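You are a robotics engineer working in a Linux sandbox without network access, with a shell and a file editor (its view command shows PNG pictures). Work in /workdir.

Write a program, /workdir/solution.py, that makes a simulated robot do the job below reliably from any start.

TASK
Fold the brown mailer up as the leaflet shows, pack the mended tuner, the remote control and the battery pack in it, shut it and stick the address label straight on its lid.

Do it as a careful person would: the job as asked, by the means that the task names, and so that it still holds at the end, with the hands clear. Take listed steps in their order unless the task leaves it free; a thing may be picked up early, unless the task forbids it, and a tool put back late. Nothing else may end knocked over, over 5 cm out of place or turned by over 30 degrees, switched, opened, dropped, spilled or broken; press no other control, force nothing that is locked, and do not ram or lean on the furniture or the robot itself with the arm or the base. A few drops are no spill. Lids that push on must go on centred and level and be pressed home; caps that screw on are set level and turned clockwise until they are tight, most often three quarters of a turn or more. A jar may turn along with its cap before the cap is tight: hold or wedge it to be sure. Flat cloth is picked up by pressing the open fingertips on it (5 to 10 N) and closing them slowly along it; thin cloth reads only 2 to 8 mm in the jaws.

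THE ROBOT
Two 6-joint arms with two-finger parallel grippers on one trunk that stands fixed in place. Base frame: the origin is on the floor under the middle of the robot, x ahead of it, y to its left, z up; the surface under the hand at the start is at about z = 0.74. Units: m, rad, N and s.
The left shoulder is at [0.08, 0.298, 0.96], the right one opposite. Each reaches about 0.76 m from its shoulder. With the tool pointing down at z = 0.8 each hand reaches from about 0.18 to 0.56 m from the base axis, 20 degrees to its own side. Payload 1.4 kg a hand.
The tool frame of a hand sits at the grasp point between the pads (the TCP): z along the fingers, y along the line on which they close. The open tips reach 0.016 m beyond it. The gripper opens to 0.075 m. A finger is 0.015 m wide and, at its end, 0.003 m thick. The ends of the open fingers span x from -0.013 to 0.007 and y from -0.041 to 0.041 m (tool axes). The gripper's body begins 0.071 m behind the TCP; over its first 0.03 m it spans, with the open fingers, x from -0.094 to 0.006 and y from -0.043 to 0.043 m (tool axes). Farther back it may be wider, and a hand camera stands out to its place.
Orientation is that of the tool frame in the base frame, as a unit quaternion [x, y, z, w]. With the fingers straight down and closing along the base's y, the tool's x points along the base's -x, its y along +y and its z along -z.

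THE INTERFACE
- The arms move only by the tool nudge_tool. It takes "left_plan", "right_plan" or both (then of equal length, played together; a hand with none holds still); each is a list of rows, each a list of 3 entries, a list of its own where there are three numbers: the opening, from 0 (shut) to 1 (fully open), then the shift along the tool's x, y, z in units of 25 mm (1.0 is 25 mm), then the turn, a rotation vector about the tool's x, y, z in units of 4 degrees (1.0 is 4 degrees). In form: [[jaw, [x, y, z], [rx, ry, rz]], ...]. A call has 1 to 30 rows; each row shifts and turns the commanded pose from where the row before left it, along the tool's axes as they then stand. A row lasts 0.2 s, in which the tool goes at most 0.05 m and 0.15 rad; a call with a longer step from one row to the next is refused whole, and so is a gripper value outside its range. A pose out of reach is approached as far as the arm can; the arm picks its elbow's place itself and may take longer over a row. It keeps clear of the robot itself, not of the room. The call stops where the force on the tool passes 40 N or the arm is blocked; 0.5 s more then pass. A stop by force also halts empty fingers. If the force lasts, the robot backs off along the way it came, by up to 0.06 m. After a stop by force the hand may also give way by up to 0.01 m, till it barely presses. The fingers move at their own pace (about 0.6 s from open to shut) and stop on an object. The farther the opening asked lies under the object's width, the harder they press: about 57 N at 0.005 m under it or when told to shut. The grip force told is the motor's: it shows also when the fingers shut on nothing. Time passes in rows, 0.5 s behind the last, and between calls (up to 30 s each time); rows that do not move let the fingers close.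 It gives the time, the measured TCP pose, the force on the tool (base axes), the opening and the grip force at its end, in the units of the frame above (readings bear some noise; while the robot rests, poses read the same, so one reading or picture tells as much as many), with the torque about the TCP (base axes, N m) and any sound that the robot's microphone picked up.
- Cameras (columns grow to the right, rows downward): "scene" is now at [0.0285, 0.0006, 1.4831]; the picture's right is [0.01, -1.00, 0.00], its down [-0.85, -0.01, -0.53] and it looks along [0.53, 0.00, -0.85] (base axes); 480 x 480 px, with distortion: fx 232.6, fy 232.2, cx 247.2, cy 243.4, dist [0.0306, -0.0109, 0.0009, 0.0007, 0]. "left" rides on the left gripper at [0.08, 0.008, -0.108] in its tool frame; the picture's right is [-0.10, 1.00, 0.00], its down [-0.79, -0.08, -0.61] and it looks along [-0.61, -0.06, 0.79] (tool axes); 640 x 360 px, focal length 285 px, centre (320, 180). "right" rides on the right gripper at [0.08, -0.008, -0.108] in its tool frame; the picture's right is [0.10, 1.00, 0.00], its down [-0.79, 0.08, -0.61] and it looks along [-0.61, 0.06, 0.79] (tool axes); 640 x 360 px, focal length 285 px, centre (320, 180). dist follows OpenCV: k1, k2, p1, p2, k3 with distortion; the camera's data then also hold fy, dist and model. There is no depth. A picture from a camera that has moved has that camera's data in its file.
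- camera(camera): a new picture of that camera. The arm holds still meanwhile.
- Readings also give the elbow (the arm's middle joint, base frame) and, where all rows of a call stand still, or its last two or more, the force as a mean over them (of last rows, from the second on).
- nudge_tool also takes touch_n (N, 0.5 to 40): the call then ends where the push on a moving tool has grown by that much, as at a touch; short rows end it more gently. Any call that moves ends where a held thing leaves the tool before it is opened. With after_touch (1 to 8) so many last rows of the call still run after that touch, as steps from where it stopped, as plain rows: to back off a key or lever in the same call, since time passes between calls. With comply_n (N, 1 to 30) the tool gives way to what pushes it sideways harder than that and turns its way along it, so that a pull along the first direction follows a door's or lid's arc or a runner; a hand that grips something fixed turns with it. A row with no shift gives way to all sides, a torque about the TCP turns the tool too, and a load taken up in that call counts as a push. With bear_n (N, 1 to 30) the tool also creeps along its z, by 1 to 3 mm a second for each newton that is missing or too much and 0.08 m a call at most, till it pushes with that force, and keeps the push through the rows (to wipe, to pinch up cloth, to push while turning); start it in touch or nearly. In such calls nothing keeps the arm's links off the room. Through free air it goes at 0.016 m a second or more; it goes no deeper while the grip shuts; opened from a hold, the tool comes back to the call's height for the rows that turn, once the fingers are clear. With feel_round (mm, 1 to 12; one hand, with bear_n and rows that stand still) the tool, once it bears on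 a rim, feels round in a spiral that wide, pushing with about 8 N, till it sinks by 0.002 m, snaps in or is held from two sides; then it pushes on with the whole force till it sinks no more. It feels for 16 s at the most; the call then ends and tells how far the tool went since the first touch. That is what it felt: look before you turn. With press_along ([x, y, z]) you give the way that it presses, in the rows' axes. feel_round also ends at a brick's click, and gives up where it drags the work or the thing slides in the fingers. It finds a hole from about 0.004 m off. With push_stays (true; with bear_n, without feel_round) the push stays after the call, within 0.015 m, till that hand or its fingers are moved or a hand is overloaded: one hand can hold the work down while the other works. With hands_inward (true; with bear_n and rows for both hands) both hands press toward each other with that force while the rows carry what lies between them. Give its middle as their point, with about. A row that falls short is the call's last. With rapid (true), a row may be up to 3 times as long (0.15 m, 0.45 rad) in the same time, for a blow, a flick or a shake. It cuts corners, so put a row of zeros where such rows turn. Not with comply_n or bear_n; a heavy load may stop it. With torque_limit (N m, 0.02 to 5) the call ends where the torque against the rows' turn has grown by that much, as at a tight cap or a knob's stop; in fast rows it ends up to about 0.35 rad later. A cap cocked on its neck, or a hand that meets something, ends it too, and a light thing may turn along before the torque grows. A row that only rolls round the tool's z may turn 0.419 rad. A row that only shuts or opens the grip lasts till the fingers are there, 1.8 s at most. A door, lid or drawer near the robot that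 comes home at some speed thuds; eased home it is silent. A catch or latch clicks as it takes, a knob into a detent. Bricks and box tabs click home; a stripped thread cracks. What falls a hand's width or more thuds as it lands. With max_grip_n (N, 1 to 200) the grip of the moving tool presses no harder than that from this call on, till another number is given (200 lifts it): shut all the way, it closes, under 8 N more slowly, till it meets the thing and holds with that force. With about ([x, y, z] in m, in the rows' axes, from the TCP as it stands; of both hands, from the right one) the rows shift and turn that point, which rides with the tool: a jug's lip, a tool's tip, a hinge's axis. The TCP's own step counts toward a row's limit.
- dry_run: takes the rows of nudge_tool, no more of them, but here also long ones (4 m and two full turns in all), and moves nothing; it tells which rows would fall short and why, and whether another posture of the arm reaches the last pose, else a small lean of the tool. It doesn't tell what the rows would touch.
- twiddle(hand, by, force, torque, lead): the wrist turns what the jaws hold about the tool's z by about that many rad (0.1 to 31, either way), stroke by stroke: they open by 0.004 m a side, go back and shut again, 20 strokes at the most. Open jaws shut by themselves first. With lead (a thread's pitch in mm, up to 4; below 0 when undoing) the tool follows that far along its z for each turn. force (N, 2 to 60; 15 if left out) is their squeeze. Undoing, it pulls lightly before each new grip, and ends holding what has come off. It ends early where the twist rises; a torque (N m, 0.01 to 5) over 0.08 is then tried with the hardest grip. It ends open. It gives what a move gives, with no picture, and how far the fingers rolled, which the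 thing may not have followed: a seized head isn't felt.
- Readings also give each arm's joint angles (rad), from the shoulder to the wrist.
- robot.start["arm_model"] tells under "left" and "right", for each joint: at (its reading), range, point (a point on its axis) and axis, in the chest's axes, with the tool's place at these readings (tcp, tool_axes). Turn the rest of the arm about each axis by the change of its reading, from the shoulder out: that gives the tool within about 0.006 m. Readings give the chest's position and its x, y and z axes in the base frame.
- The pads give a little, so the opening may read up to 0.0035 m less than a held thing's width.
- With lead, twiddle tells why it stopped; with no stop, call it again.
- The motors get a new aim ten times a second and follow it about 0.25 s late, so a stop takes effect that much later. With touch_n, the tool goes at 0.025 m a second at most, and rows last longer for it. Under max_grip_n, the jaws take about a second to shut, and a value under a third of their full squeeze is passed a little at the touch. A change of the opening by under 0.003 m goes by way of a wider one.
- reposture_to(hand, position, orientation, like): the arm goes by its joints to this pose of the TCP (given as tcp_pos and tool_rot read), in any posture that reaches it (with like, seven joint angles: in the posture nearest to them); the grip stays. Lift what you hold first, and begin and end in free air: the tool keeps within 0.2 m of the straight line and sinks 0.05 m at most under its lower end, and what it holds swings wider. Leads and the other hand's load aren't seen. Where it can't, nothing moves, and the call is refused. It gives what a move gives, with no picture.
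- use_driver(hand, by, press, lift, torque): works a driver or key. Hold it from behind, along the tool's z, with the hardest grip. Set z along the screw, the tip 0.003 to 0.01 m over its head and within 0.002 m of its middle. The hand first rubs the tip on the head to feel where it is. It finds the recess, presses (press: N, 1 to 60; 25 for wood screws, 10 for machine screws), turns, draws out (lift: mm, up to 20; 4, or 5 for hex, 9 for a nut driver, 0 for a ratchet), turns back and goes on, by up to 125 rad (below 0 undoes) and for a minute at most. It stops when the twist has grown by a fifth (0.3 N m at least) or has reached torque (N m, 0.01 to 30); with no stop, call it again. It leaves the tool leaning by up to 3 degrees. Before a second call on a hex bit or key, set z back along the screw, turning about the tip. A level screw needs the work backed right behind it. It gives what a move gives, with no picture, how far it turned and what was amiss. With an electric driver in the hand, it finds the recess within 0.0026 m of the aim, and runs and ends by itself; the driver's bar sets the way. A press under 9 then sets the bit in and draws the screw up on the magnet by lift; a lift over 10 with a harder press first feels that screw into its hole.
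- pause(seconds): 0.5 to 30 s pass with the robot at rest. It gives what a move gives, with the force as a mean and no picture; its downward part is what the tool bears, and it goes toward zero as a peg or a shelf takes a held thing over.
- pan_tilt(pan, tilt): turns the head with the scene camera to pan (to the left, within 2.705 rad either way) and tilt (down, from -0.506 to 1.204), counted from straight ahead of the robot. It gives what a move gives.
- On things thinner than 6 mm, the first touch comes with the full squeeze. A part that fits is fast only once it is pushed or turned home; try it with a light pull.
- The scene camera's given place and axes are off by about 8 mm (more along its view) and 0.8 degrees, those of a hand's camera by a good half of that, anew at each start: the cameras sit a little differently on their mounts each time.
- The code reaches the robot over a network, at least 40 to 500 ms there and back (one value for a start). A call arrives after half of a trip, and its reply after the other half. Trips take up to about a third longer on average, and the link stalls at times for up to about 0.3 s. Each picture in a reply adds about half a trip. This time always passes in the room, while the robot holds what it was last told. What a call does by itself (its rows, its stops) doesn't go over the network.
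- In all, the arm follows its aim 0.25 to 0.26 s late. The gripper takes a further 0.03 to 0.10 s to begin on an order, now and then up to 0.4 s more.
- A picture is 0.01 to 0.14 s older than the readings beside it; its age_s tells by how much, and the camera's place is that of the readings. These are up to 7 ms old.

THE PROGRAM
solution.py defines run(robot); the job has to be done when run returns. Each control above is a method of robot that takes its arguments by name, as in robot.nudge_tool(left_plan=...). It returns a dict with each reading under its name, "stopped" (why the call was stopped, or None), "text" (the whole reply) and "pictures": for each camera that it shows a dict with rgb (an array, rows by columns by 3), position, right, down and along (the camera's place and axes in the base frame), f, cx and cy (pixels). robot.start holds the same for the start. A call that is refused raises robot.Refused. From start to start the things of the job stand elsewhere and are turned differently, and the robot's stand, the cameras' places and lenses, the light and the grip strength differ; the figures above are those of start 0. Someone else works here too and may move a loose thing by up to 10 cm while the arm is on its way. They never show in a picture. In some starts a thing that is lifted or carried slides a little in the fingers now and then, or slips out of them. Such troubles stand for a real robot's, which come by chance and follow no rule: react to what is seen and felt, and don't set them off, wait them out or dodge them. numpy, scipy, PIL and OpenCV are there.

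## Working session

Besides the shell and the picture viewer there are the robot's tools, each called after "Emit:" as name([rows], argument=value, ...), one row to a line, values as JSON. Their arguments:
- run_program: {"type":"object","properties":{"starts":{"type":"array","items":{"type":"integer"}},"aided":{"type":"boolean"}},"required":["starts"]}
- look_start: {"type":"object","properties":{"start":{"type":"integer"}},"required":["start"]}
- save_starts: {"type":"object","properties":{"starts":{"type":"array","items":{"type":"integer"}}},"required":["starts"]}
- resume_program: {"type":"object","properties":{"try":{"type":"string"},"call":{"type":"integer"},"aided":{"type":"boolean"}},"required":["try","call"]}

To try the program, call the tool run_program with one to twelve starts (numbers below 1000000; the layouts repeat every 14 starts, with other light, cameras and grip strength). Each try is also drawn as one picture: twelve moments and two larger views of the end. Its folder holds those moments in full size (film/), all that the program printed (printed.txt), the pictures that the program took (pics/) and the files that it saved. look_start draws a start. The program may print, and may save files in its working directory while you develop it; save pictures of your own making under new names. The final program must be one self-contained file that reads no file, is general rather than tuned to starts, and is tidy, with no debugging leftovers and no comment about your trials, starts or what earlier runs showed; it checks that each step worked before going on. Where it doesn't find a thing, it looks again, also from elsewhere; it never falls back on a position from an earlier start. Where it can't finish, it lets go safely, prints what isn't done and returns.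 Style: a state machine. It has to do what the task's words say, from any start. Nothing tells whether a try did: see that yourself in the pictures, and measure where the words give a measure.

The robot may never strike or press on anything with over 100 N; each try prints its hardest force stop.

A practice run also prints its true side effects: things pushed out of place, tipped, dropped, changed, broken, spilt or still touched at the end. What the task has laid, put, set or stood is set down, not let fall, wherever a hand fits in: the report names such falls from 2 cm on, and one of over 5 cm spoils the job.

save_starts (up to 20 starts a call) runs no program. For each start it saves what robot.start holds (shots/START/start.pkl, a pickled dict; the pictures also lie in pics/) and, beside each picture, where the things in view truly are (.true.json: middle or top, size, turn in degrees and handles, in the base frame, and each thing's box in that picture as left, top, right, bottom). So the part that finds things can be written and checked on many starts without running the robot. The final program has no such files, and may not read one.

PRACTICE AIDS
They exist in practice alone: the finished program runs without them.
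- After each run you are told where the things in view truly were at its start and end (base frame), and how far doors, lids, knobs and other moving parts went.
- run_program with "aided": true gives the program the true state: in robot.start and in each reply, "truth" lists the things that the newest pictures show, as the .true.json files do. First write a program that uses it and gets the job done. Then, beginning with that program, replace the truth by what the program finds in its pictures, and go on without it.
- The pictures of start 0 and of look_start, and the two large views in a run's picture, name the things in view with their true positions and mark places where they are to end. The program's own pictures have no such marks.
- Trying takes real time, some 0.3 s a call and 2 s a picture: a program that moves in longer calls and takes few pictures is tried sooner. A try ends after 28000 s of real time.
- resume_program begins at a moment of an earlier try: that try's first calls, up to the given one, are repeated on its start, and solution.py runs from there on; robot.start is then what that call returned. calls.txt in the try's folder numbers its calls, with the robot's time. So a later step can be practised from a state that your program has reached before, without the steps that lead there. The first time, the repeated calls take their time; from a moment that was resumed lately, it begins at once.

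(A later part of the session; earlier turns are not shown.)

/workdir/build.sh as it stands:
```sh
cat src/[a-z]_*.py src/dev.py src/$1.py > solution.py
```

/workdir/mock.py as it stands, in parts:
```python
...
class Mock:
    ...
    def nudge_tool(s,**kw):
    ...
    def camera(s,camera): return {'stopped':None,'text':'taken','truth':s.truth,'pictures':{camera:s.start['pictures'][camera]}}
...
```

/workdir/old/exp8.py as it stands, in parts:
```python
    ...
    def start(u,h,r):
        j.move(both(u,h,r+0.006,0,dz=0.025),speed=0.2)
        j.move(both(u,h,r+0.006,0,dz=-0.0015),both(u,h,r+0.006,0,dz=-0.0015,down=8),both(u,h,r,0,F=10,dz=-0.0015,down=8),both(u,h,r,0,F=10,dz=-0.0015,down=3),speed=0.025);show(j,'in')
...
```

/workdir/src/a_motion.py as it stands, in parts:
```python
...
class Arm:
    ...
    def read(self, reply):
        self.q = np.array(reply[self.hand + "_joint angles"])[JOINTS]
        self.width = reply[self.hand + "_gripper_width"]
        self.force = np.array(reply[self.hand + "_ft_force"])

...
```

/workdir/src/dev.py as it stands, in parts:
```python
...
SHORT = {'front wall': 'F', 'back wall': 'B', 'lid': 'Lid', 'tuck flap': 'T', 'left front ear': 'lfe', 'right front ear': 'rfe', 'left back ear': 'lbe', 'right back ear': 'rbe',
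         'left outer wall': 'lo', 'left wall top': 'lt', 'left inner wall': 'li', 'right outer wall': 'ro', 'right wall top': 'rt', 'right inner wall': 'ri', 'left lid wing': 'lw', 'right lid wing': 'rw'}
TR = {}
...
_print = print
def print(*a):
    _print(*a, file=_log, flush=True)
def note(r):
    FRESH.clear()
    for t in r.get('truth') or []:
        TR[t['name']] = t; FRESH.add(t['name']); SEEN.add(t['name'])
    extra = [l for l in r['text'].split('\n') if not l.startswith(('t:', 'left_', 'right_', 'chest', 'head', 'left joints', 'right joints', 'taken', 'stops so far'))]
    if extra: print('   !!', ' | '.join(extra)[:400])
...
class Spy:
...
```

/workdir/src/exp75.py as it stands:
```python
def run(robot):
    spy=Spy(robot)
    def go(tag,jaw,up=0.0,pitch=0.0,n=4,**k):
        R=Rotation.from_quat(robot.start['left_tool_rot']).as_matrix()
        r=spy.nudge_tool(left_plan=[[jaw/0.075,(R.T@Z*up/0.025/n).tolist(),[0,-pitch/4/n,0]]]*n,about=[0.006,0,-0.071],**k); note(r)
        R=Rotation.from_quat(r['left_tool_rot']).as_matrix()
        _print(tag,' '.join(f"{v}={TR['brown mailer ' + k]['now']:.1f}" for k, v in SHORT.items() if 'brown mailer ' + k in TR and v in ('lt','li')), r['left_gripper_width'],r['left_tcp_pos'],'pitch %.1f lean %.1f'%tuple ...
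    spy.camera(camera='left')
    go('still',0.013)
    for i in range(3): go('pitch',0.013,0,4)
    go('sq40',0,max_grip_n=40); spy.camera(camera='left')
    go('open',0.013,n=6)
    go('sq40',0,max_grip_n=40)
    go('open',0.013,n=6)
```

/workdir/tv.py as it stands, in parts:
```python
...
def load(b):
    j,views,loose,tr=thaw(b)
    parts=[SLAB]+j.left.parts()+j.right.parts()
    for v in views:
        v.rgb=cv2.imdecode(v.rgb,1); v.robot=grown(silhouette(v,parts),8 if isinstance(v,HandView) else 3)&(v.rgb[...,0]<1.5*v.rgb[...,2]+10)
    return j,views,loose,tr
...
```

Emit:
resume_program(try="118_start149", call=313, aided=true)

```text
start 149: the program ran to its end; ended at 554 s after 10 calls; force stops 0; side effects: parcel right back ear is still touched; parcel left side is still touched; parcel left inner is still touched; parcel right front ear is still touched; parcel left roll is still touched; picture: runs/121_start149/film.png
truly, at the start (base frame, m): brown mailer middle [0.355, 0.123, 0.741], turned -97.0 degrees; mended tuner middle [0.639, 0.32, 0.749], turned -2.0 degrees; brown mailer inside top [0.359, 0.123, 0.743], turned -97.0 degrees; remote control middle [0.323, 0.42, 0.748], turned -74.0 degrees; battery pack middle [0.601, 0.417, 0.748], turned -97.0 degrees; address label middle [0.317, -0.223, 0.815], turned -112.0 degrees; brown mailer right front ear middle [0.24, 0.008, 0.741], turned to -0.0 degrees (shut 90.0, open 0.0); brown mailer right outer wall middle [0.337, -0.016, 0.741], turned to 0.0 degrees (shut 90.0, open 0.0); brown mailer right wall top middle [0.332, -0.055, 0.741], turned to 0.0 degrees (shut 90.0, open 0.0); brown mailer left inner wall middle [0.383, 0.341, 0.741], turned to 0.0 degrees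 (shut 90.0, open 0.0); brown mailer right inner wall middle [0.327, -0.094, 0.741], turned to 0.0 degrees (shut 90.0, open 0.0); brown mailer left wall top middle [0.378, 0.302, 0.741], turned to 0.0 degrees (shut 90.0, open 0.0); brown mailer left outer wall middle [0.373, 0.262, 0.741], turned to -0.0 degrees (shut 90.0, open 0.0); brown mailer left front ear middle [0.273, 0.264, 0.741], turned to -0.0 degrees (shut 90.0, open 0.0); brown mailer front wall middle [0.255, 0.136, 0.741], turned to 0.0 degrees (shut 90.0, open 0.0); brown mailer right back ear middle [0.437, -0.017, 0.741], turned to 0.0 degrees (shut 90.0, open 0.0)
truly, at the end (base frame, m): brown mailer middle [0.413, 0.116, 0.741], turned -90.0 degrees; mended tuner middle [0.494, 0.435, 0.749], turned 17.0 degrees; brown mailer inside top [0.417, 0.116, 0.743], turned -90.0 degrees; remote control middle [0.323, 0.42, 0.748], turned -74.0 degrees; battery pack middle [0.588, 0.453, 0.748], turned -73.0 degrees; address label middle [0.317, -0.223, 0.815], turned -112.0 degrees; brown mailer left inner wall middle [0.414, 0.211, 0.781], turned to 106.2 degrees (shut 90.0, open 0.0); brown mailer left outer wall middle [0.414, 0.22, 0.778], turned to 89.7 degrees (shut 90.0, open 0.0); brown mailer right back ear middle [0.448, 0.017, 0.776], turned to 91.9 degrees (shut 90.0, open 0.0); brown mailer left wall top middle [0.414, 0.216, 0.816], turned to 70.0 degrees (shut 90.0, open 0.0); brown mailer left front ear middle [0.379, 0.216, 0.776], turned to 89.6 degrees (shut 90.0, open 0.0); brown mailer right outer wall middle [0.413, -0.024, 0.743], turned to 3.0 degrees (shut 90.0, open 0.0); brown mailer right front ear middle [0.379, 0.017, 0.776], turned to 92.0 degrees (shut 90.0, open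 0.0); brown mailer right wall top middle [0.413, -0.064, 0.745], turned to -0.0 degrees (shut 90.0, open 0.0); brown mailer back wall middle [0.477, 0.116, 0.778], turned to 91.1 degrees (shut 90.0, open 0.0); brown mailer left lid wing middle [0.48, 0.235, 0.877], turned to -4.5 degrees (shut 90.0, open 0.0)
truly, parts that move: brown mailer right front ear turns from 90 (shut) to 0 (open) degrees: -0 at the start, -0 to 92 on the way, 92 at the end; brown mailer right outer wall turns from 90 (shut) to 0 (open) degrees: 0 at the start, 0 to 3 on the way, 3 at the end; brown mailer right wall top turns from 90 (shut) to 0 (open) degrees: 0 at the start, 0 to 0 on the way, -0 at the end; brown mailer left inner wall turns from 90 (shut) to 0 (open) degrees: 0 at the start, 0 to 110.5 on the way, 106.2 at the end; brown mailer right inner wall turns from 90 (shut) to 0 (open) degrees: 0 at the start, 0 to 0 on the way, 0 at the end; brown mailer left wall top turns from 90 (shut) to 0 (open) degrees: 0 at the start, 0 to 70.1 on the way, 70 at the end; brown mailer left outer wall turns from 90 (shut) to 0 (open) degrees: -0 at the start, -0 to 90 on the way, 89.7 at the end; brown mailer left front ear turns from 90 (shut) to 0 (open) degrees: -0 at the start, -0 to 89.6 on the way, 89.6 at the end
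still lt=69.6 li=107.4 0.0128 [0.4063, 0.2163, 0.7602] pitch 32.8 lean 0.5 [-4.8, 0.5, 33.3] [0.01, 1.3, 0.1] []
pitch lt=69.8 li=107.2 0.0128 [0.4065, 0.2164, 0.7608] pitch 35.3 lean 0.5 [-5.5, 0.1, 34.8] [0.07, 1.41, 0.07] []
pitch lt=70.0 li=107.0 0.0128 [0.4123, 0.2157, 0.7654] pitch 40.6 lean 0.4 [-7.0, 0.2, 32.4] [0.08, 1.45, 0.06] []
pitch lt=70.1 li=106.9 0.0126 [0.4168, 0.2156, 0.77] pitch 45.3 lean 0.3 [-3.6, 0.7, 26.8] [0.1, 1.35, 0.16] []
sq40 lt=69.6 li=110.5 0.0087 [0.4171, 0.2164, 0.7703] pitch 45.7 lean 0.2 [-5.2, 3.1, 28.4] [-0.45, 1.7, -0.52] []
open lt=69.9 li=106.6 0.0128 [0.4173, 0.2157, 0.7706] pitch 45.9 lean 0.3 [-4.9, 0.2, 26.2] [0.01, 1.24, 0.0] []
sq40 lt=69.5 li=110.5 0.0087 [0.4176, 0.2165, 0.7708] pitch 45.9 lean 0.3 [-5.4, 3.3, 28.0] [-0.56, 1.54, -0.59] []
open lt=70.0 li=106.2 0.0128 [0.4181, 0.2158, 0.7714] pitch 46.2 lean 0.2 [-3.8, 1.0, 25.1] [0.06, 1.33, 0.04] []
```

```bash
cd /workdir && python3 - <<'E'
s=open('src/exp75.py').read()
s=s[:s.index("    go('still'")]+'''    for w in (0.0105,0.010,0.0095,0.009,0.008):
        go(f'to {w}',w,n=5,max_grip_n=40); go('open',0.0137,n=4)
    go('sq7',0,n=8,max_grip_n=7); go('open',0.013,n=4)
'''
open('src/exp75.py','w').write(s)
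E
bash build.sh exp75
```

```text
(no output)
```

Emit:
resume_program(try="118_start149", call=313, aided=true)

```text
start 149: the program ran to its end; ended at 561 s after 13 calls; force stops 0; side effects: parcel right back ear is still touched; parcel left side is still touched; parcel left inner is still touched; parcel right front ear is still touched; parcel left roll is still touched; picture: runs/122_start149/film.png
truly, at the start (base frame, m): brown mailer middle [0.355, 0.123, 0.741], turned -97.0 degrees; mended tuner middle [0.639, 0.32, 0.749], turned -2.0 degrees; brown mailer inside top [0.359, 0.123, 0.743], turned -97.0 degrees; remote control middle [0.323, 0.42, 0.748], turned -74.0 degrees; battery pack middle [0.601, 0.417, 0.748], turned -97.0 degrees; address label middle [0.317, -0.223, 0.815], turned -112.0 degrees; brown mailer right front ear middle [0.24, 0.008, 0.741], turned to -0.0 degrees (shut 90.0, open 0.0); brown mailer right outer wall middle [0.337, -0.016, 0.741], turned to 0.0 degrees (shut 90.0, open 0.0); brown mailer right wall top middle [0.332, -0.055, 0.741], turned to 0.0 degrees (shut 90.0, open 0.0); brown mailer left inner wall middle [0.383, 0.341, 0.741], turned to 0.0 degrees (shut 90.0, open 0.0); brown mailer right inner wall middle [0.327, -0.094, 0.741], turned to 0.0 degrees (shut 90.0, open 0.0); brown mailer left wall top middle [0.378, 0.302, 0.741], turned to 0.0 degrees (shut 90.0, open 0.0); brown mailer left outer wall middle [0.373, 0.262, 0.741], turned to -0.0 degrees (shut 90.0, open 0.0); brown mailer left front ear middle [0.273, 0.264, 0.741], turned to -0.0 degrees (shut 90.0, open 0.0); brown mailer front wall middle [0.255, 0.136, 0.741], turned to 0.0 degrees (shut 90.0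, open 0.0); brown mailer right back ear middle [0.437, -0.017, 0.741], turned to 0.0 degrees (shut 90.0, open 0.0)
truly, at the end (base frame, m): brown mailer middle [0.414, 0.116, 0.741], turned -90.0 degrees; mended tuner middle [0.494, 0.435, 0.749], turned 17.0 degrees; brown mailer inside top [0.418, 0.116, 0.743], turned -90.0 degrees; remote control middle [0.323, 0.42, 0.748], turned -74.0 degrees; battery pack middle [0.588, 0.453, 0.748], turned -73.0 degrees; address label middle [0.317, -0.223, 0.815], turned -112.0 degrees; brown mailer left outer wall middle [0.414, 0.219, 0.778], turned to 89.8 degrees (shut 90.0, open 0.0); brown mailer left inner wall middle [0.414, 0.211, 0.781], turned to 107.5 degrees (shut 90.0, open 0.0); brown mailer right back ear middle [0.448, 0.017, 0.776], turned to 91.9 degrees (shut 90.0, open 0.0); brown mailer left front ear middle [0.379, 0.216, 0.776], turned to 89.6 degrees (shut 90.0, open 0.0); brown mailer left wall top middle [0.414, 0.216, 0.816], turned to 69.6 degrees (shut 90.0, open 0.0); brown mailer right outer wall middle [0.414, -0.024, 0.743], turned to 3.0 degrees (shut 90.0, open 0.0); brown mailer right front ear middle [0.379, 0.017, 0.776], turned to 92.0 degrees (shut 90.0, open 0.0); brown mailer right wall top middle [0.414, -0.064, 0.745], turned to -0.0 degrees (shut 90.0, open 0.0); brown mailer back wall middle [0.477, 0.116, 0.778], turned to 91.1 degrees (shut 90.0, open 0.0); brown mailer front wall middle [0.35, 0.116, 0.778], turned to 91.1 degrees (shut 90.0, open 0.0)
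truly, parts that move: brown mailer right front ear turns from 90 (shut) to 0 (open) degrees: -0 at the start, -0 to 92.1 on the way, 92 at the end; brown mailer right outer wall turns from 90 (shut) to 0 (open) degrees: 0 at the start, 0 to 3 on the way, 3 at the end; brown mailer right wall top turns from 90 (shut) to 0 (open) degrees: 0 at the start, 0 to 0 on the way, -0 at the end; brown mailer left inner wall turns from 90 (shut) to 0 (open) degrees: 0 at the start, 0 to 110.6 on the way, 107.5 at the end; brown mailer right inner wall turns from 90 (shut) to 0 (open) degrees: 0 at the start, 0 to 0 on the way, 0 at the end; brown mailer left wall top turns from 90 (shut) to 0 (open) degrees: 0 at the start, 0 to 70.2 on the way, 69.6 at the end; brown mailer left outer wall turns from 90 (shut) to 0 (open) degrees: -0 at the start, -0 to 90 on the way, 89.8 at the end; brown mailer left front ear turns from 90 (shut) to 0 (open) degrees: -0 at the start, -0 to 89.6 on the way, 89.6 at the end
to 0.0105 lt=69.6 li=107.6 0.0121 [0.4067, 0.2162, 0.7603] pitch 32.8 lean 0.5 [-6.1, 2.6, 35.0] [-0.56, 1.29, -0.22] []
open lt=70.2 li=107.0 0.0143 [0.4065, 0.2164, 0.76] pitch 32.8 lean 0.6 [-6.4, 1.7, 33.0] [-0.09, 1.1, -0.03] []
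to 0.01 lt=69.5 li=108.3 0.0112 [0.4063, 0.2161, 0.7601] pitch 32.6 lean 0.3 [-6.6, 2.9, 34.2] [-0.57, 1.13, -0.29] []
open lt=70.1 li=107.9 0.0145 [0.4064, 0.2162, 0.7599] pitch 32.8 lean 0.5 [-4.3, 2.0, 33.0] [-0.09, 1.13, -0.06] []
to 0.0095 lt=69.6 li=108.5 0.0111 [0.4064, 0.2163, 0.76] pitch 32.7 lean 0.3 [-5.7, 4.0, 33.8] [-0.63, 1.18, -0.34] []
open lt=69.9 li=108.2 0.0143 [0.4063, 0.2161, 0.7598] pitch 32.6 lean 0.2 [-4.4, 0.7, 33.3] [0.04, 1.16, 0.05] []
to 0.009 lt=69.6 li=108.6 0.0109 [0.4066, 0.2163, 0.7601] pitch 32.8 lean 0.3 [-5.2, 2.6, 34.4] [-0.57, 1.28, -0.26] []
open lt=69.8 li=108.4 0.0139 [0.4066, 0.2154, 0.7601] pitch 32.8 lean 0.3 [-4.0, 1.1, 31.9] [0.07, 1.22, 0.06] []
to 0.008 lt=69.5 li=110.5 0.009 [0.4068, 0.2167, 0.7602] pitch 32.8 lean 0.2 [-6.0, 3.6, 34.3] [-0.5, 1.2, -0.29] []
open lt=69.6 li=109.2 0.0141 [0.4069, 0.2155, 0.7603] pitch 32.8 lean 0.2 [-5.6, 0.9, 32.0] [0.04, 1.15, 0.02] []
sq7 lt=69.5 li=110.6 0.0087 [0.407, 0.2168, 0.7603] pitch 32.8 lean 0.2 [-5.3, 3.2, 34.2] [-0.66, 1.09, -0.36] []
open lt=69.6 li=107.5 0.0128 [0.4072, 0.216, 0.76] pitch 32.8 lean 0.2 [-4.3, 1.2, 32.1] [0.11, 1.31, 0.14] []
```

```bash
cd /workdir && cat > src/exp75.py <<'E'
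def run(robot):
    spy=Spy(robot)
    def go(tag,jaw,up=0.0,side=0.0,n=4,hand='left',**k):
        R=Rotation.from_quat(robot.start[hand+'_tool_rot']).as_matrix()
        r=spy.nudge_tool(**{hand+'_plan':[[jaw/0.075,(R.T@(Z*up+Y*side)/0.025/n).tolist(),[0,0,0]]]*n},**k); note(r)
        _print(tag,' '.join(f"{v}={TR['brown mailer ' + k]['now']:.1f}" for k, v in SHORT.items() if 'brown mailer ' + k in TR and v in ('lt','li','lo','F','B')), r['left_gripper_width'],r['left_tcp_pos'],r['left_ft_force'],[l for l in r['text'].splitlines() if l.startswith('heard')])
    spy.camera(camera='left')
    go('rup',0,0.02,hand='right'); go('ropen',0.04,hand='right'); go('rup',0.04,0.08,n=6,hand='right')
    for i in range(2): go('sq',0,max_grip_n=40); go('open',0.013,n=5)
    go('open',0.02,n=5)
    go('sq',0,max_grip_n=40); go('open',0.013,n=5)
    go('in',0.013,0,-0.015); go('sq',0); go('open',0.013,n=5)
    go('out',0.013,0,0.03); go('sq',0); go('open',0.013,n=5)
    spy.camera(camera='right')
E
bash build.sh exp75
```

```text
(no output)
```

Emit:
resume_program(try="118_start149", call=313, aided=true)

```text
start 149: the program ran to its end; ended at 570 s after 18 calls; force stops 1, the hardest at 40 N; side effects: parcel left side is still touched; parcel left inner is still touched; parcel left roll is still touched; picture: runs/123_start149/film.png
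truly, at the start (base frame, m): brown mailer middle [0.355, 0.123, 0.741], turned -97.0 degrees; mended tuner middle [0.639, 0.32, 0.749], turned -2.0 degrees; brown mailer inside top [0.359, 0.123, 0.743], turned -97.0 degrees; remote control middle [0.323, 0.42, 0.748], turned -74.0 degrees; battery pack middle [0.601, 0.417, 0.748], turned -97.0 degrees; address label middle [0.317, -0.223, 0.815], turned -112.0 degrees; brown mailer right front ear middle [0.24, 0.008, 0.741], turned to -0.0 degrees (shut 90.0, open 0.0); brown mailer right outer wall middle [0.337, -0.016, 0.741], turned to 0.0 degrees (shut 90.0, open 0.0); brown mailer right wall top middle [0.332, -0.055, 0.741], turned to 0.0 degrees (shut 90.0, open 0.0); brown mailer left inner wall middle [0.383, 0.341, 0.741], turned to 0.0 degrees (shut 90.0, open 0.0); brown mailer right inner wall middle [0.327, -0.094, 0.741], turned to 0.0 degrees (shut 90.0, open 0.0); brown mailer left wall top middle [0.378, 0.302, 0.741], turned to 0.0 degrees (shut 90.0, open 0.0); brown mailer left outer wall middle [0.373, 0.262, 0.741], turned to -0.0 degrees (shut 90.0, open 0.0); brown mailer left front ear middle [0.273, 0.264, 0.741], turned to -0.0 degrees (shut 90.0, open 0.0); brown mailer front wall middle [0.255, 0.136, 0.741], turned to 0.0 degrees (shut 90.0, open 0.0); brown mailer right back ear middle [0.437, -0.017, 0.741], turned to 0.0 degrees (shut 90.0, open 0.0)
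truly, at the end (base frame, m): brown mailer middle [0.42, 0.12, 0.743], turned -90.0 degrees; mended tuner middle [0.494, 0.435, 0.749], turned 17.0 degrees; brown mailer inside top [0.424, 0.12, 0.744], turned -90.0 degrees; remote control middle [0.323, 0.42, 0.748], turned -74.0 degrees; battery pack middle [0.588, 0.453, 0.748], turned -73.0 degrees; address label middle [0.317, -0.223, 0.815], turned -112.0 degrees; brown mailer left outer wall middle [0.419, 0.224, 0.778], turned to 90.0 degrees (shut 90.0, open 0.0); brown mailer left inner wall middle [0.419, 0.216, 0.782], turned to 114.8 degrees (shut 90.0, open 0.0); brown mailer right front ear middle [0.38, 0.013, 0.783], turned to 75.7 degrees (shut 90.0, open 0.0); brown mailer right outer wall middle [0.421, -0.02, 0.746], turned to 1.5 degrees (shut 90.0, open 0.0); brown mailer left front ear middle [0.379, 0.22, 0.78], turned to 89.6 degrees (shut 90.0, open 0.0); brown mailer left wall top middle [0.419, 0.221, 0.816], turned to 61.8 degrees (shut 90.0, open 0.0); brown mailer right back ear middle [0.463, 0.008, 0.783], turned to 63.6 degrees (shut 90.0, open 0.0); brown mailer right wall top middle [0.421, -0.06, 0.747], turned to -0.1 degrees (shut 90.0, open 0.0); brown mailer right inner wall middle [0.421, -0.099, 0.749], turned to -0.1 degrees (shut 90.0, open 0.0); brown mailer front wall middle [0.351, 0.12, 0.779], turned to 82.8 degrees (shut 90.0, open 0.0)
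truly, parts that move: brown mailer right front ear turns from 90 (shut) to 0 (open) degrees: -0 at the start, -0 to 92 on the way, 75.7 at the end; brown mailer right outer wall turns from 90 (shut) to 0 (open) degrees: 0 at the start, 0 to 3 on the way, 1.5 at the end; brown mailer right wall top turns from 90 (shut) to 0 (open) degrees: 0 at the start, -0.1 to 0 on the way, -0.1 at the end; brown mailer left inner wall turns from 90 (shut) to 0 (open) degrees: 0 at the start, 0 to 117.3 on the way, 114.8 at the end; brown mailer right inner wall turns from 90 (shut) to 0 (open) degrees: 0 at the start, -0.1 to 0 on the way, -0.1 at the end; brown mailer left wall top turns from 90 (shut) to 0 (open) degrees: 0 at the start, 0 to 69.6 on the way, 61.8 at the end; brown mailer left outer wall turns from 90 (shut) to 0 (open) degrees: -0 at the start, -0 to 90.3 on the way, 90 at the end; brown mailer left front ear turns from 90 (shut) to 0 (open) degrees: -0 at the start, -0 to 90.3 on the way, 89.6 at the end
rup F=91.1 B=91.1 lo=89.8 lt=69.6 li=107.4 0.0128 [0.4063, 0.2163, 0.7602] [-6.6, 0.8, 35.7] []
ropen F=91.1 B=91.1 lo=89.8 lt=69.6 li=107.4 0.0128 [0.4063, 0.2162, 0.7602] [-6.3, 1.3, 34.1] []
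rup F=82.7 B=91.1 lo=89.9 lt=67.8 li=109.0 0.0129 [0.4106, 0.2142, 0.7663] [-4.3, -0.3, 8.7] []
sq F=83.1 B=91.1 lo=90.0 lt=68.3 li=111.7 0.0087 [0.4108, 0.2143, 0.7666] [-1.4, 0.3, 5.6] []
open F=83.1 B=91.1 lo=89.9 lt=66.6 li=110.3 0.0128 [0.4114, 0.2135, 0.7671] [-0.5, 0.2, 0.7] []
sq F=83.1 B=91.1 lo=90.1 lt=67.0 li=113.0 0.0087 [0.4115, 0.2137, 0.7672] [1.0, -0.1, 0.6] []
open F=83.0 B=91.1 lo=89.9 lt=65.5 li=111.3 0.0128 [0.4119, 0.2139, 0.7673] [-0.6, -0.2, 0.9] []
open F=82.6 B=91.1 lo=89.6 lt=63.2 li=107.5 0.0197 [0.4125, 0.2132, 0.7678] [0.9, -0.7, 1.8] []
sq F=82.8 B=91.1 lo=90.2 lt=64.5 li=115.3 0.0085 [0.4123, 0.213, 0.7678] [-1.0, 1.4, -0.1] []
open F=82.8 B=91.1 lo=90.0 lt=62.2 li=114.8 0.0126 [0.4123, 0.2127, 0.7678] [-1.6, 0.5, 0.6] []
in F=82.8 B=82.8 lo=90.3 lt=62.1 li=114.5 0.0128 [0.4113, 0.2046, 0.7677] [-2.5, 2.6, 4.1] []
sq F=82.8 B=82.9 lo=90.2 lt=63.0 li=116.8 0.0085 [0.4114, 0.2045, 0.7677] [-3.0, 1.9, 2.8] []
open F=82.7 B=82.7 lo=90.0 lt=61.2 li=115.0 0.0133 [0.4118, 0.2034, 0.7678] [-3.2, 1.5, 3.1] []
out F=82.7 B=82.7 lo=90.0 lt=61.6 li=114.8 0.0128 [0.4169, 0.2185, 0.768] [2.2, -3.4, 2.8] []
sq F=82.8 B=82.7 lo=90.2 lt=62.4 li=117.3 0.0085 [0.4173, 0.2207, 0.7679] [1.5, -3.4, 3.3] []
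open F=82.8 B=82.7 lo=90.0 lt=61.8 li=114.8 0.0126 [0.4175, 0.2208, 0.7681] [1.3, -2.1, 2.9] []
```

```bash
cd /workdir && cat ckq.py | head -20; cat > lat.py <<'E'
import sys,glob,re,pickle,io
class Dummy:
    def __init__(s,*a,**k): pass
    def __new__(c,*a,**k): return object.__new__(c)
class U(pickle.Unpickler):
    def persistent_load(s,k): return None if k=='robot' else Dummy
for d in sorted(sum([glob.glob(f'runs/{r}_start*') for r in sys.argv[1:]],[])):
    try: L=open(d+'/log.txt').read().split('\n')
    except: continue
    i=[k for k,l in enumerate(L) if l.startswith('## latch_side')]
    if not i: continue
    want=[]; cl=0
    for l in L[i[0]+1:]:
        if l.startswith('## '): break
        cl+=l.count('click,')+l.endswith('click')
        m=re.match(r'#(\d+) (clicks_under\+[123]|leave_wall)',l)
        if m:
            want.append((int(m[1]),m[2][-1],cl))
            if cl>=2: break
    f=open(d+'/cks.pkl','rb'); got={}
    while f.peek(1):
        n,b=pickle.load(f)
        if n in [w[0] for w in want]: got[n]=b
    out=[]
    for n,t,cl in want:
        if t=='l': out.append('|'); continue
        T=U(io.BytesIO(got[n])).load()[1]; g=lambda k:T['brown mailer '+k]['now']
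        out.append((f"F{g('front wall'):.1f} B{g('back wall'):.1f} " if t=='1' else '')+f"{g('left wall top'):.0f}/{g('left wall top')+g('left inner wall')-180:.1f}"+'*'*cl)
    print(d[5:],' '.join(out))
E
python3 lat.py 100 101 102 103 104 105 111
```

```text
import sys
from lib import *
run=sys.argv[1]
for c in map(int,sys.argv[2:]):
    j,tr,n=thaw(stored(run,c))
    print('#',n,j.reply['t'],j.reply['stopped'])
    for a in j.both:
        J=a.fk(a.q)[2]
        p=a.now
        print('  ',a.hand,'q',np.degrees(a.q).round(),'goal',np.degrees(a.q_goal).round(),'tip',p.p.round(3),'wrist',(p.p+p.R@WRIST).round(3),'cam',(p.p+p.R@CAMERA).round(3),'F',a.force,'sv',np.linalg.svd(J)[1][-1].round(3), 'off',np.degrees(a.offset).round(1))
102_start43 F45.6 B83.7 70/-1.8 70/0.1 80/-0.7**
102_start44 F86.9 B90.2 70/-1.9 71/0.1 70/-1.3 F87.0 B90.1 70/-1.3 77/0.3 90/-0.6**
102_start45 F89.6 B90.1 91/-0.5**
102_start46 F87.4 B89.1 93/-0.6**
102_start47 F86.9 B88.5 70/-1.5 70/0.1 70/-1.3 F86.9 B88.4 70/-1.4 71/0.1 91/-0.5**
102_start49 F84.4 B90.3 70/-1.7 70/0.1 70/-1.2 F84.5 B90.3 70/-1.3 71/0.1 90/-0.6**
102_start50 F88.9 B89.0 90/-0.6**
102_start51 F86.4 B89.8 70/-1.9 82/0.3**
102_start52 F85.7 B86.9 70/-1.4 72/0.1 91/-0.6**
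102_start53 F89.4 B88.6 70/-1.7 71/0.1 89/-0.6**
102_start55 F87.9 B88.8 91/-0.5**
105_start56 F90.6 B88.1 70/-1.8 76/0.3 91/-0.6**
105_start58 F87.7 B87.8 70/-2.0 72/0.1 90/-0.6**
105_start59 F88.9 B88.8 92/-0.6**
105_start61 F91.0 B90.6 70/-1.9 72/0.1 91/-0.6**
105_start62 F90.4 B88.9 70/-1.7 82/0.4**
105_start63 F88.2 B89.3 92/-0.5**
105_start64 F90.0 B90.9 70/-2.0 71/0.0 70/-1.4 F90.1 B90.9 70/-1.4 72/0.2 91/-0.6**
105_start65 F91.0 B88.3 70/-1.5 73/0.1 91/-0.6**
105_start66 F88.0 B87.9 91/-0.6**
105_start68 F90.2 B91.1 69/-3.4 69/0.0 70/-3.4 F90.3 B91.1 70/-3.4 69/0.1 70/-3.6 | F83.1 B90.8 70/-3.5 69/0.0 75/-0.7 F83.8 B83.8 80/-0.6**
105_start69 F89.7 B89.9 70/-1.6 74/0.2 91/-0.6**
111_start112 F91.0 B89.3 70/-1.5 79/0.3 87/-0.6**
111_start113 F87.0 B87.7 70/-1.5 72/0.1 91/-0.5**
111_start116 F91.0 B90.3 92/0.4**
111_start118 F87.6 B88.0 92/-0.6**
111_start119 F88.6 B89.4 92/-0.6**
111_start120 F88.3 B91.0 78/-0.8 82/0.4**
111_start121 F91.0 B89.7 70/-1.7 73/0.1 90/-0.6**
111_start122 F87.6 B87.6 70/-2.2 72/0.1 91/-0.5**
111_start124 F90.8 B91.0 70/-1.1 70/0.1 70/-1.3 F90.8 B91.0 70/-1.3 71/0.1 70/-1.3 | F83.3 B90.7 70/-1.5 70/0.0 80/-0.6**
111_start129 F90.6 B88.8 70/-1.6 76/0.2 90/-0.5**
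111_start132 F91.0 B87.9 70/-1.4 72/0.2 70/-1.3 F91.0 B87.9 70/-1.3 72/0.1 90/-0.6**
111_start146 F87.4 B87.8 70/-1.4 75/0.2 91/-0.5**
```

```bash
cd /workdir && python3 - <<'E'
s=open('src/exp75.py').read()
s=s[:s.index("    go('rup'")]+'''    for w in (0.0098,0.0094,0.0103):
        go('up sq',0,0.025,max_grip_n=40); go(f'to {w}',w,n=4); go('down',w,-0.025,n=6); go('wait',w,n=4)
        if TR['brown mailer left wall top']['now']>75: break
'''
open('src/exp75.py','w').write(s)
E
bash build.sh exp75; grep -l "ladder\|0.0098\|0.0102" runs/08[3-9]*/solution.py | head -3; grep -A22 "def latch_side" runs/087_start5/solution.py
```

```text
runs/084_start5/solution.py
    def latch_side(self, arm, clicks):
        """The palm presses the rolled side down till its tabs click into the floor. The other hand lets go, so that the walls can settle."""
        self.grip([arm], 0.011)
        self.locate()
        self.move(self.astride(arm, 0.011, up=0.02, u=-0.028), speed=0.05)
        self.move(self.astride(arm, 0.011, u=-0.028), self.astride(arm, 0.011, 9, u=-0.028), speed=0.025)
        self.leave_wall(self.other(arm))
        for down in (12, 15, 18, 21):
            self.grip([arm], 0.0, 40)
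            self.grip([arm], 0.013)
            self.move(self.astride(arm, 0.013, down, u=-0.028), speed=0.04)
            if self.clicks >= clicks + 2:
                self.move(self.astride(arm, 0.013, u=-0.028, up=0.004), speed=0.05)
                return
        raise Failed("the side's tabs did not click home")

    def leave_wall(self, arm):
        self.let_go([arm], 0.04)
        self.move({arm: arm.goal.but(self.box.R @ vec(-0.025, 0, 0.085))}, speed=0.08)

    def roll_left_side(self):
        left, right = self.both
        clicks = self.clicks
```

Emit:
resume_program(try="118_start149", call=313, aided=true)

```text
start 149: the program ran to its end; ended at 560 s after 13 calls; force stops 0; side effects: parcel right back ear is still touched; parcel left side is still touched; parcel left inner is still touched; parcel right front ear is still touched; parcel left roll is still touched; picture: runs/124_start149/film.png
truly, at the start (base frame, m): brown mailer middle [0.355, 0.123, 0.741], turned -97.0 degrees; mended tuner middle [0.639, 0.32, 0.749], turned -2.0 degrees; brown mailer inside top [0.359, 0.123, 0.743], turned -97.0 degrees; remote control middle [0.323, 0.42, 0.748], turned -74.0 degrees; battery pack middle [0.601, 0.417, 0.748], turned -97.0 degrees; address label middle [0.317, -0.223, 0.815], turned -112.0 degrees; brown mailer right front ear middle [0.24, 0.008, 0.741], turned to -0.0 degrees (shut 90.0, open 0.0); brown mailer right outer wall middle [0.337, -0.016, 0.741], turned to 0.0 degrees (shut 90.0, open 0.0); brown mailer right wall top middle [0.332, -0.055, 0.741], turned to 0.0 degrees (shut 90.0, open 0.0); brown mailer left inner wall middle [0.383, 0.341, 0.741], turned to 0.0 degrees (shut 90.0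, open 0.0); brown mailer right inner wall middle [0.327, -0.094, 0.741], turned to 0.0 degrees (shut 90.0, open 0.0); brown mailer left wall top middle [0.378, 0.302, 0.741], turned to 0.0 degrees (shut 90.0, open 0.0); brown mailer left outer wall middle [0.373, 0.262, 0.741], turned to -0.0 degrees (shut 90.0, open 0.0); brown mailer left front ear middle [0.273, 0.264, 0.741], turned to -0.0 degrees (shut 90.0, open 0.0); brown mailer front wall middle [0.255, 0.136, 0.741], turned to 0.0 degrees (shut 90.0, open 0.0); brown mailer right back ear middle [0.437, -0.017, 0.741], turned to 0.0 degrees (shut 90.0, open 0.0)
truly, at the end (base frame, m): brown mailer middle [0.413, 0.116, 0.741], turned -90.0 degrees; mended tuner middle [0.494, 0.435, 0.749], turned 17.0 degrees; brown mailer inside top [0.417, 0.116, 0.743], turned -90.0 degrees; remote control middle [0.323, 0.42, 0.748], turned -74.0 degrees; battery pack middle [0.588, 0.453, 0.748], turned -73.0 degrees; address label middle [0.317, -0.223, 0.815], turned -112.0 degrees; brown mailer left outer wall middle [0.412, 0.22, 0.778], turned to 89.9 degrees (shut 90.0, open 0.0); brown mailer left inner wall middle [0.412, 0.213, 0.781], turned to 109.6 degrees (shut 90.0, open 0.0); brown mailer left front ear middle [0.378, 0.216, 0.776], turned to 89.6 degrees (shut 90.0, open 0.0); brown mailer left wall top middle [0.412, 0.216, 0.816], turned to 69.7 degrees (shut 90.0, open 0.0); brown mailer right outer wall middle [0.413, -0.024, 0.743], turned to 3.0 degrees (shut 90.0, open 0.0); brown mailer right front ear middle [0.379, 0.018, 0.776], turned to 92.5 degrees (shut 90.0, open 0.0); brown mailer right wall top middle [0.414, -0.063, 0.745], turned to -0.0 degrees (shut 90.0, open 0.0); brown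 mailer back wall middle [0.476, 0.117, 0.778], turned to 91.1 degrees (shut 90.0, open 0.0); brown mailer front wall middle [0.35, 0.116, 0.778], turned to 91.1 degrees (shut 90.0, open 0.0); brown mailer right inner wall middle [0.414, -0.103, 0.747], turned to -0.0 degrees (shut 90.0, open 0.0)
truly, parts that move: brown mailer right front ear turns from 90 (shut) to 0 (open) degrees: -0 at the start, -0 to 92.6 on the way, 92.5 at the end; brown mailer right outer wall turns from 90 (shut) to 0 (open) degrees: 0 at the start, 0 to 3 on the way, 3 at the end; brown mailer right wall top turns from 90 (shut) to 0 (open) degrees: 0 at the start, 0 to 0 on the way, -0 at the end; brown mailer left inner wall turns from 90 (shut) to 0 (open) degrees: 0 at the start, 0 to 111 on the way, 109.6 at the end; brown mailer right inner wall turns from 90 (shut) to 0 (open) degrees: 0 at the start, 0 to 0 on the way, -0 at the end; brown mailer left wall top turns from 90 (shut) to 0 (open) degrees: 0 at the start, 0 to 69.7 on the way, 69.7 at the end; brown mailer left outer wall turns from 90 (shut) to 0 (open) degrees: -0 at the start, -0 to 90 on the way, 89.9 at the end; brown mailer left front ear turns from 90 (shut) to 0 (open) degrees: -0 at the start, -0 to 89.6 on the way, 89.6 at the end
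up sq F=91.1 B=91.1 lo=90.0 lt=69.2 li=110.9 0.0087 [0.4071, 0.2163, 0.7645] [-0.4, 1.5, 10.2] []
to 0.0098 F=91.1 B=91.1 lo=90.0 lt=69.0 li=110.6 0.0099 [0.4047, 0.2168, 0.764] [3.1, 0.2, 9.9] []
down F=91.1 B=91.1 lo=90.0 lt=69.2 li=110.5 0.0099 [0.4016, 0.2175, 0.7586] [-3.2, 1.5, 32.7] []
wait F=91.1 B=91.1 lo=89.9 lt=69.6 li=109.9 0.0099 [0.4018, 0.2175, 0.7586] [-3.0, 1.5, 32.8] []
up sq F=91.1 B=91.1 lo=90.0 lt=69.5 li=110.5 0.0087 [0.4051, 0.2171, 0.7637] [0.9, 2.3, 12.1] []
to 0.0094 F=91.1 B=91.1 lo=90.0 lt=69.0 li=111.0 0.0094 [0.4047, 0.2174, 0.7639] [2.3, -0.6, 10.9] []
down F=91.1 B=91.1 lo=90.0 lt=69.0 li=111.0 0.0094 [0.4014, 0.2179, 0.7585] [-3.3, 0.8, 32.0] []
wait F=91.1 B=91.1 lo=90.0 lt=69.3 li=110.7 0.0094 [0.4015, 0.2179, 0.7584] [-3.0, 2.0, 31.6] []
up sq F=91.1 B=91.1 lo=90.0 lt=69.3 li=110.7 0.0087 [0.4047, 0.2169, 0.7638] [3.2, 1.4, 10.3] []
to 0.0103 F=91.1 B=91.1 lo=89.9 lt=69.1 li=110.3 0.01 [0.4043, 0.2168, 0.7639] [2.3, 1.0, 10.1] []
down F=91.1 B=91.1 lo=90.0 lt=69.3 li=110.2 0.01 [0.4012, 0.2175, 0.7586] [-3.3, 2.1, 33.7] []
wait F=91.1 B=91.1 lo=89.9 lt=69.7 li=109.7 0.01 [0.4014, 0.2175, 0.7586] [-3.6, 2.1, 32.8] []
```

```bash
cd /workdir && python3 - <<'E'
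s=open('src/exp75.py').read()
s=s[:s.index("    for w in")]+'''    for w in range(3):
        go('out',0.013,0,0.006); go('sq',0,max_grip_n=40); go('open',0.013,n=5)
        if TR['brown mailer left wall top']['now']>75: break
'''
open('src/exp75.py','w').write(s)
E
bash build.sh exp75; for r in 105_start68 111_start124 105_start64 111_start122; do grep -A22 "^## latch_side" runs/$r/log.txt | head -23 | grep "clicks_under\|heard" | head -7| cut -c1-120; echo; done
```

```text
#264 clicks_under+1: (436,-60)y-13 lt=69 li=107 | le(-15,-1,4)F(-4,1,23)w13.2
#265 clicks_under+2: (436,-60)y-13 li=111 | le(-15,1,4)F(-6,2,24)w8.6
#266 clicks_under+3: (436,-60)y-13 li=107 | le(-15,-1,4)F(-5,0,24)w13.2
#267 clicks_under+1: (436,-60)y-13  | le(-15,-1,4)F(-5,0,26)w13.2
#268 clicks_under+2: (436,-60)y-13 li=111 | le(-15,1,4)F(-6,3,27)w8.6
#269 clicks_under+3: (436,-60)y-13 li=107 | le(-15,-1,3)F(-5,0,26)w13.2
#273 clicks_under+1: (436,-60)y-13  | le(-15,-1,4)F(-5,0,26)w13.5

#269 clicks_under+1: (430,-53)y-8  | le(-8,-2,6)F(-2,0,23)w13.2
#270 clicks_under+2: (430,-53)y-8  | le(-8,1,5)F(-5,2,23)w8.7
#271 clicks_under+3: (430,-53)y-8  | le(-8,-1,6)F(-3,1,23)w12.6
#272 clicks_under+1: (430,-53)y-8  | le(-9,-1,4)F(-2,0,26)w12.6
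#273 clicks_under+2: (430,-53)y-8 lt=71 | le(-9,1,4)F(-3,0,26)w8.7
#274 clicks_under+3: (430,-53)y-8  | le(-9,0,4)F(-3,1,26)w12.6
#278 clicks_under+1: (430,-53)y-8  | le(-9,-1,4)F(-3,1,26)w12.6

#316 clicks_under+1: (447,-24)y1 lt=70 | le(-13,-2,2)F(-4,1,23)w12.3
#317 clicks_under+2: (447,-24)y1 li=109 | le(-13,-1,2)F(-3,1,23)w8.6
#318 clicks_under+3: (447,-24)y1  | le(-13,-2,2)F(-3,-2,24)w12.5
#319 clicks_under+1: (447,-24)y1  | le(-15,-1,1)F(-4,-2,25)w12.5
#320 clicks_under+2: (447,-24)y1 lt=72 li=108 | le(-14,0,1)F(-4,1,26)w8.6
   !! heard: click, click
#321 clicks_under+3: (448,-24)y1 lt=91 li=89 | le(-15,0,-2)F(-1,-1,24)w12.5

#307 clicks_under+1: (412,51)y3 li=108 | le(-10,-3,2)F(-3,-1,25)w12.8
#308 clicks_under+2: (413,51)y3 lt=72 | le(-9,-2,2)F(-4,1,24)w8.4
   !! heard: click, click
#309 clicks_under+3: (413,51)y3 lt=91 li=89 | le(-9,-3,0)F(-3,-1,24)w12.4
#313 clicks_under+1: (413,51)y2  | le(-13,-1,-2)F(-3,0,26)w12.4
#314 clicks_under+2: (413,51)y2 li=90 | le(-11,-1,-1)F(-2,0,26)w8.8
#315 clicks_under+3: (413,51)y2 t1 ro=2 | le(-12,-2,-1)F(-1,-1,24)w12.4
```

Emit:
resume_program(try="118_start149", call=313, aided=true)

```text
start 149: the program ran to its end; ended at 555 s after 10 calls; force stops 0; side effects: parcel right front ear is still touched; parcel right back ear is still touched; parcel left side is still touched; parcel left inner is still touched; parcel left roll is still touched; picture: runs/125_start149/film.png
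truly, at the start (base frame, m): brown mailer middle [0.355, 0.123, 0.741], turned -97.0 degrees; mended tuner middle [0.639, 0.32, 0.749], turned -2.0 degrees; brown mailer inside top [0.359, 0.123, 0.743], turned -97.0 degrees; remote control middle [0.323, 0.42, 0.748], turned -74.0 degrees; battery pack middle [0.601, 0.417, 0.748], turned -97.0 degrees; address label middle [0.317, -0.223, 0.815], turned -112.0 degrees; brown mailer right front ear middle [0.24, 0.008, 0.741], turned to -0.0 degrees (shut 90.0, open 0.0); brown mailer right outer wall middle [0.337, -0.016, 0.741], turned to 0.0 degrees (shut 90.0, open 0.0); brown mailer right wall top middle [0.332, -0.055, 0.741], turned to 0.0 degrees (shut 90.0, open 0.0); brown mailer left inner wall middle [0.383, 0.341, 0.741], turned to 0.0 degrees (shut 90.0, open 0.0); brown mailer right inner wall middle [0.327, -0.094, 0.741], turned to 0.0 degrees (shut 90.0, open 0.0); brown mailer left wall top middle [0.378, 0.302, 0.741], turned to 0.0 degrees (shut 90.0, open 0.0); brown mailer left outer wall middle [0.373, 0.262, 0.741], turned to -0.0 degrees (shut 90.0, open 0.0); brown mailer left front ear middle [0.273, 0.264, 0.741], turned to -0.0 degrees (shut 90.0, open 0.0); brown mailer front wall middle [0.255, 0.136, 0.741], turned to 0.0 degrees (shut 90.0, open 0.0); brown mailer right back ear middle [0.437, -0.017, 0.741], turned to 0.0 degrees (shut 90.0, open 0.0)
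truly, at the end (base frame, m): brown mailer middle [0.413, 0.117, 0.741], turned -90.0 degrees; mended tuner middle [0.494, 0.435, 0.749], turned 17.0 degrees; brown mailer inside top [0.417, 0.116, 0.743], turned -90.0 degrees; remote control middle [0.323, 0.42, 0.748], turned -74.0 degrees; battery pack middle [0.588, 0.453, 0.748], turned -73.0 degrees; address label middle [0.317, -0.223, 0.815], turned -112.0 degrees; brown mailer left outer wall middle [0.414, 0.22, 0.778], turned to 89.7 degrees (shut 90.0, open 0.0); brown mailer left inner wall middle [0.414, 0.211, 0.781], turned to 105.9 degrees (shut 90.0, open 0.0); brown mailer right back ear middle [0.447, 0.017, 0.776], turned to 91.7 degrees (shut 90.0, open 0.0); brown mailer left front ear middle [0.379, 0.217, 0.776], turned to 89.6 degrees (shut 90.0, open 0.0); brown mailer left wall top middle [0.414, 0.217, 0.816], turned to 70.0 degrees (shut 90.0, open 0.0); brown mailer right outer wall middle [0.413, -0.023, 0.743], turned to 3.0 degrees (shut 90.0, open 0.0); brown mailer right front ear middle [0.379, 0.017, 0.776], turned to 91.5 degrees (shut 90.0, open 0.0); brown mailer right wall top middle [0.413, -0.063, 0.745], turned to -0.0 degrees (shut 90.0, open 0.0); brown mailer back wall middle [0.477, 0.116, 0.778], turned to 91.1 degrees (shut 90.0, open 0.0); brown mailer front wall middle [0.35, 0.117, 0.778], turned to 91.1 degrees (shut 90.0, open 0.0)
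truly, parts that move: brown mailer right front ear turns from 90 (shut) to 0 (open) degrees: -0 at the start, -0 to 92 on the way, 91.5 at the end; brown mailer right outer wall turns from 90 (shut) to 0 (open) degrees: 0 at the start, 0 to 3 on the way, 3 at the end; brown mailer right wall top turns from 90 (shut) to 0 (open) degrees: 0 at the start, 0 to 0 on the way, -0 at the end; brown mailer left inner wall turns from 90 (shut) to 0 (open) degrees: 0 at the start, 0 to 110.7 on the way, 105.9 at the end; brown mailer right inner wall turns from 90 (shut) to 0 (open) degrees: 0 at the start, 0 to 0 on the way, 0 at the end; brown mailer left wall top turns from 90 (shut) to 0 (open) degrees: 0 at the start, 0 to 70 on the way, 70 at the end; brown mailer left outer wall turns from 90 (shut) to 0 (open) degrees: -0 at the start, -0 to 90 on the way, 89.7 at the end; brown mailer left front ear turns from 90 (shut) to 0 (open) degrees: -0 at the start, -0 to 89.6 on the way, 89.6 at the end
out F=91.1 B=91.1 lo=89.8 lt=69.6 li=107.4 0.0128 [0.4051, 0.2175, 0.7596] [-5.3, -1.0, 33.1] []
sq F=91.1 B=91.1 lo=90.0 lt=69.4 li=110.6 0.0087 [0.4054, 0.2192, 0.7595] [-5.7, 0.2, 33.9] []
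open F=91.1 B=91.1 lo=89.8 lt=69.7 li=107.5 0.0124 [0.4048, 0.218, 0.7592] [-4.3, -3.3, 31.8] []
out F=91.1 B=91.1 lo=89.8 lt=69.6 li=107.5 0.0122 [0.4048, 0.219, 0.7592] [-3.8, -7.1, 32.9] []
sq F=91.1 B=91.1 lo=90.0 lt=69.4 li=110.7 0.0085 [0.4048, 0.2204, 0.7591] [-4.3, -4.2, 32.0] []
open F=91.1 B=91.1 lo=89.8 lt=69.6 li=107.7 0.0122 [0.4049, 0.2193, 0.7591] [-4.2, -5.9, 30.6] []
out F=91.1 B=91.1 lo=89.8 lt=69.6 li=107.6 0.0121 [0.4054, 0.2201, 0.7592] [-4.6, -9.1, 31.5] []
sq F=91.1 B=91.1 lo=89.9 lt=69.7 li=110.4 0.0087 [0.4053, 0.2213, 0.7593] [-2.9, -6.7, 31.9] []
open F=91.1 B=91.1 lo=89.7 lt=70.0 li=105.9 0.0133 [0.4057, 0.2198, 0.7593] [-5.0, -6.8, 29.9] []
```

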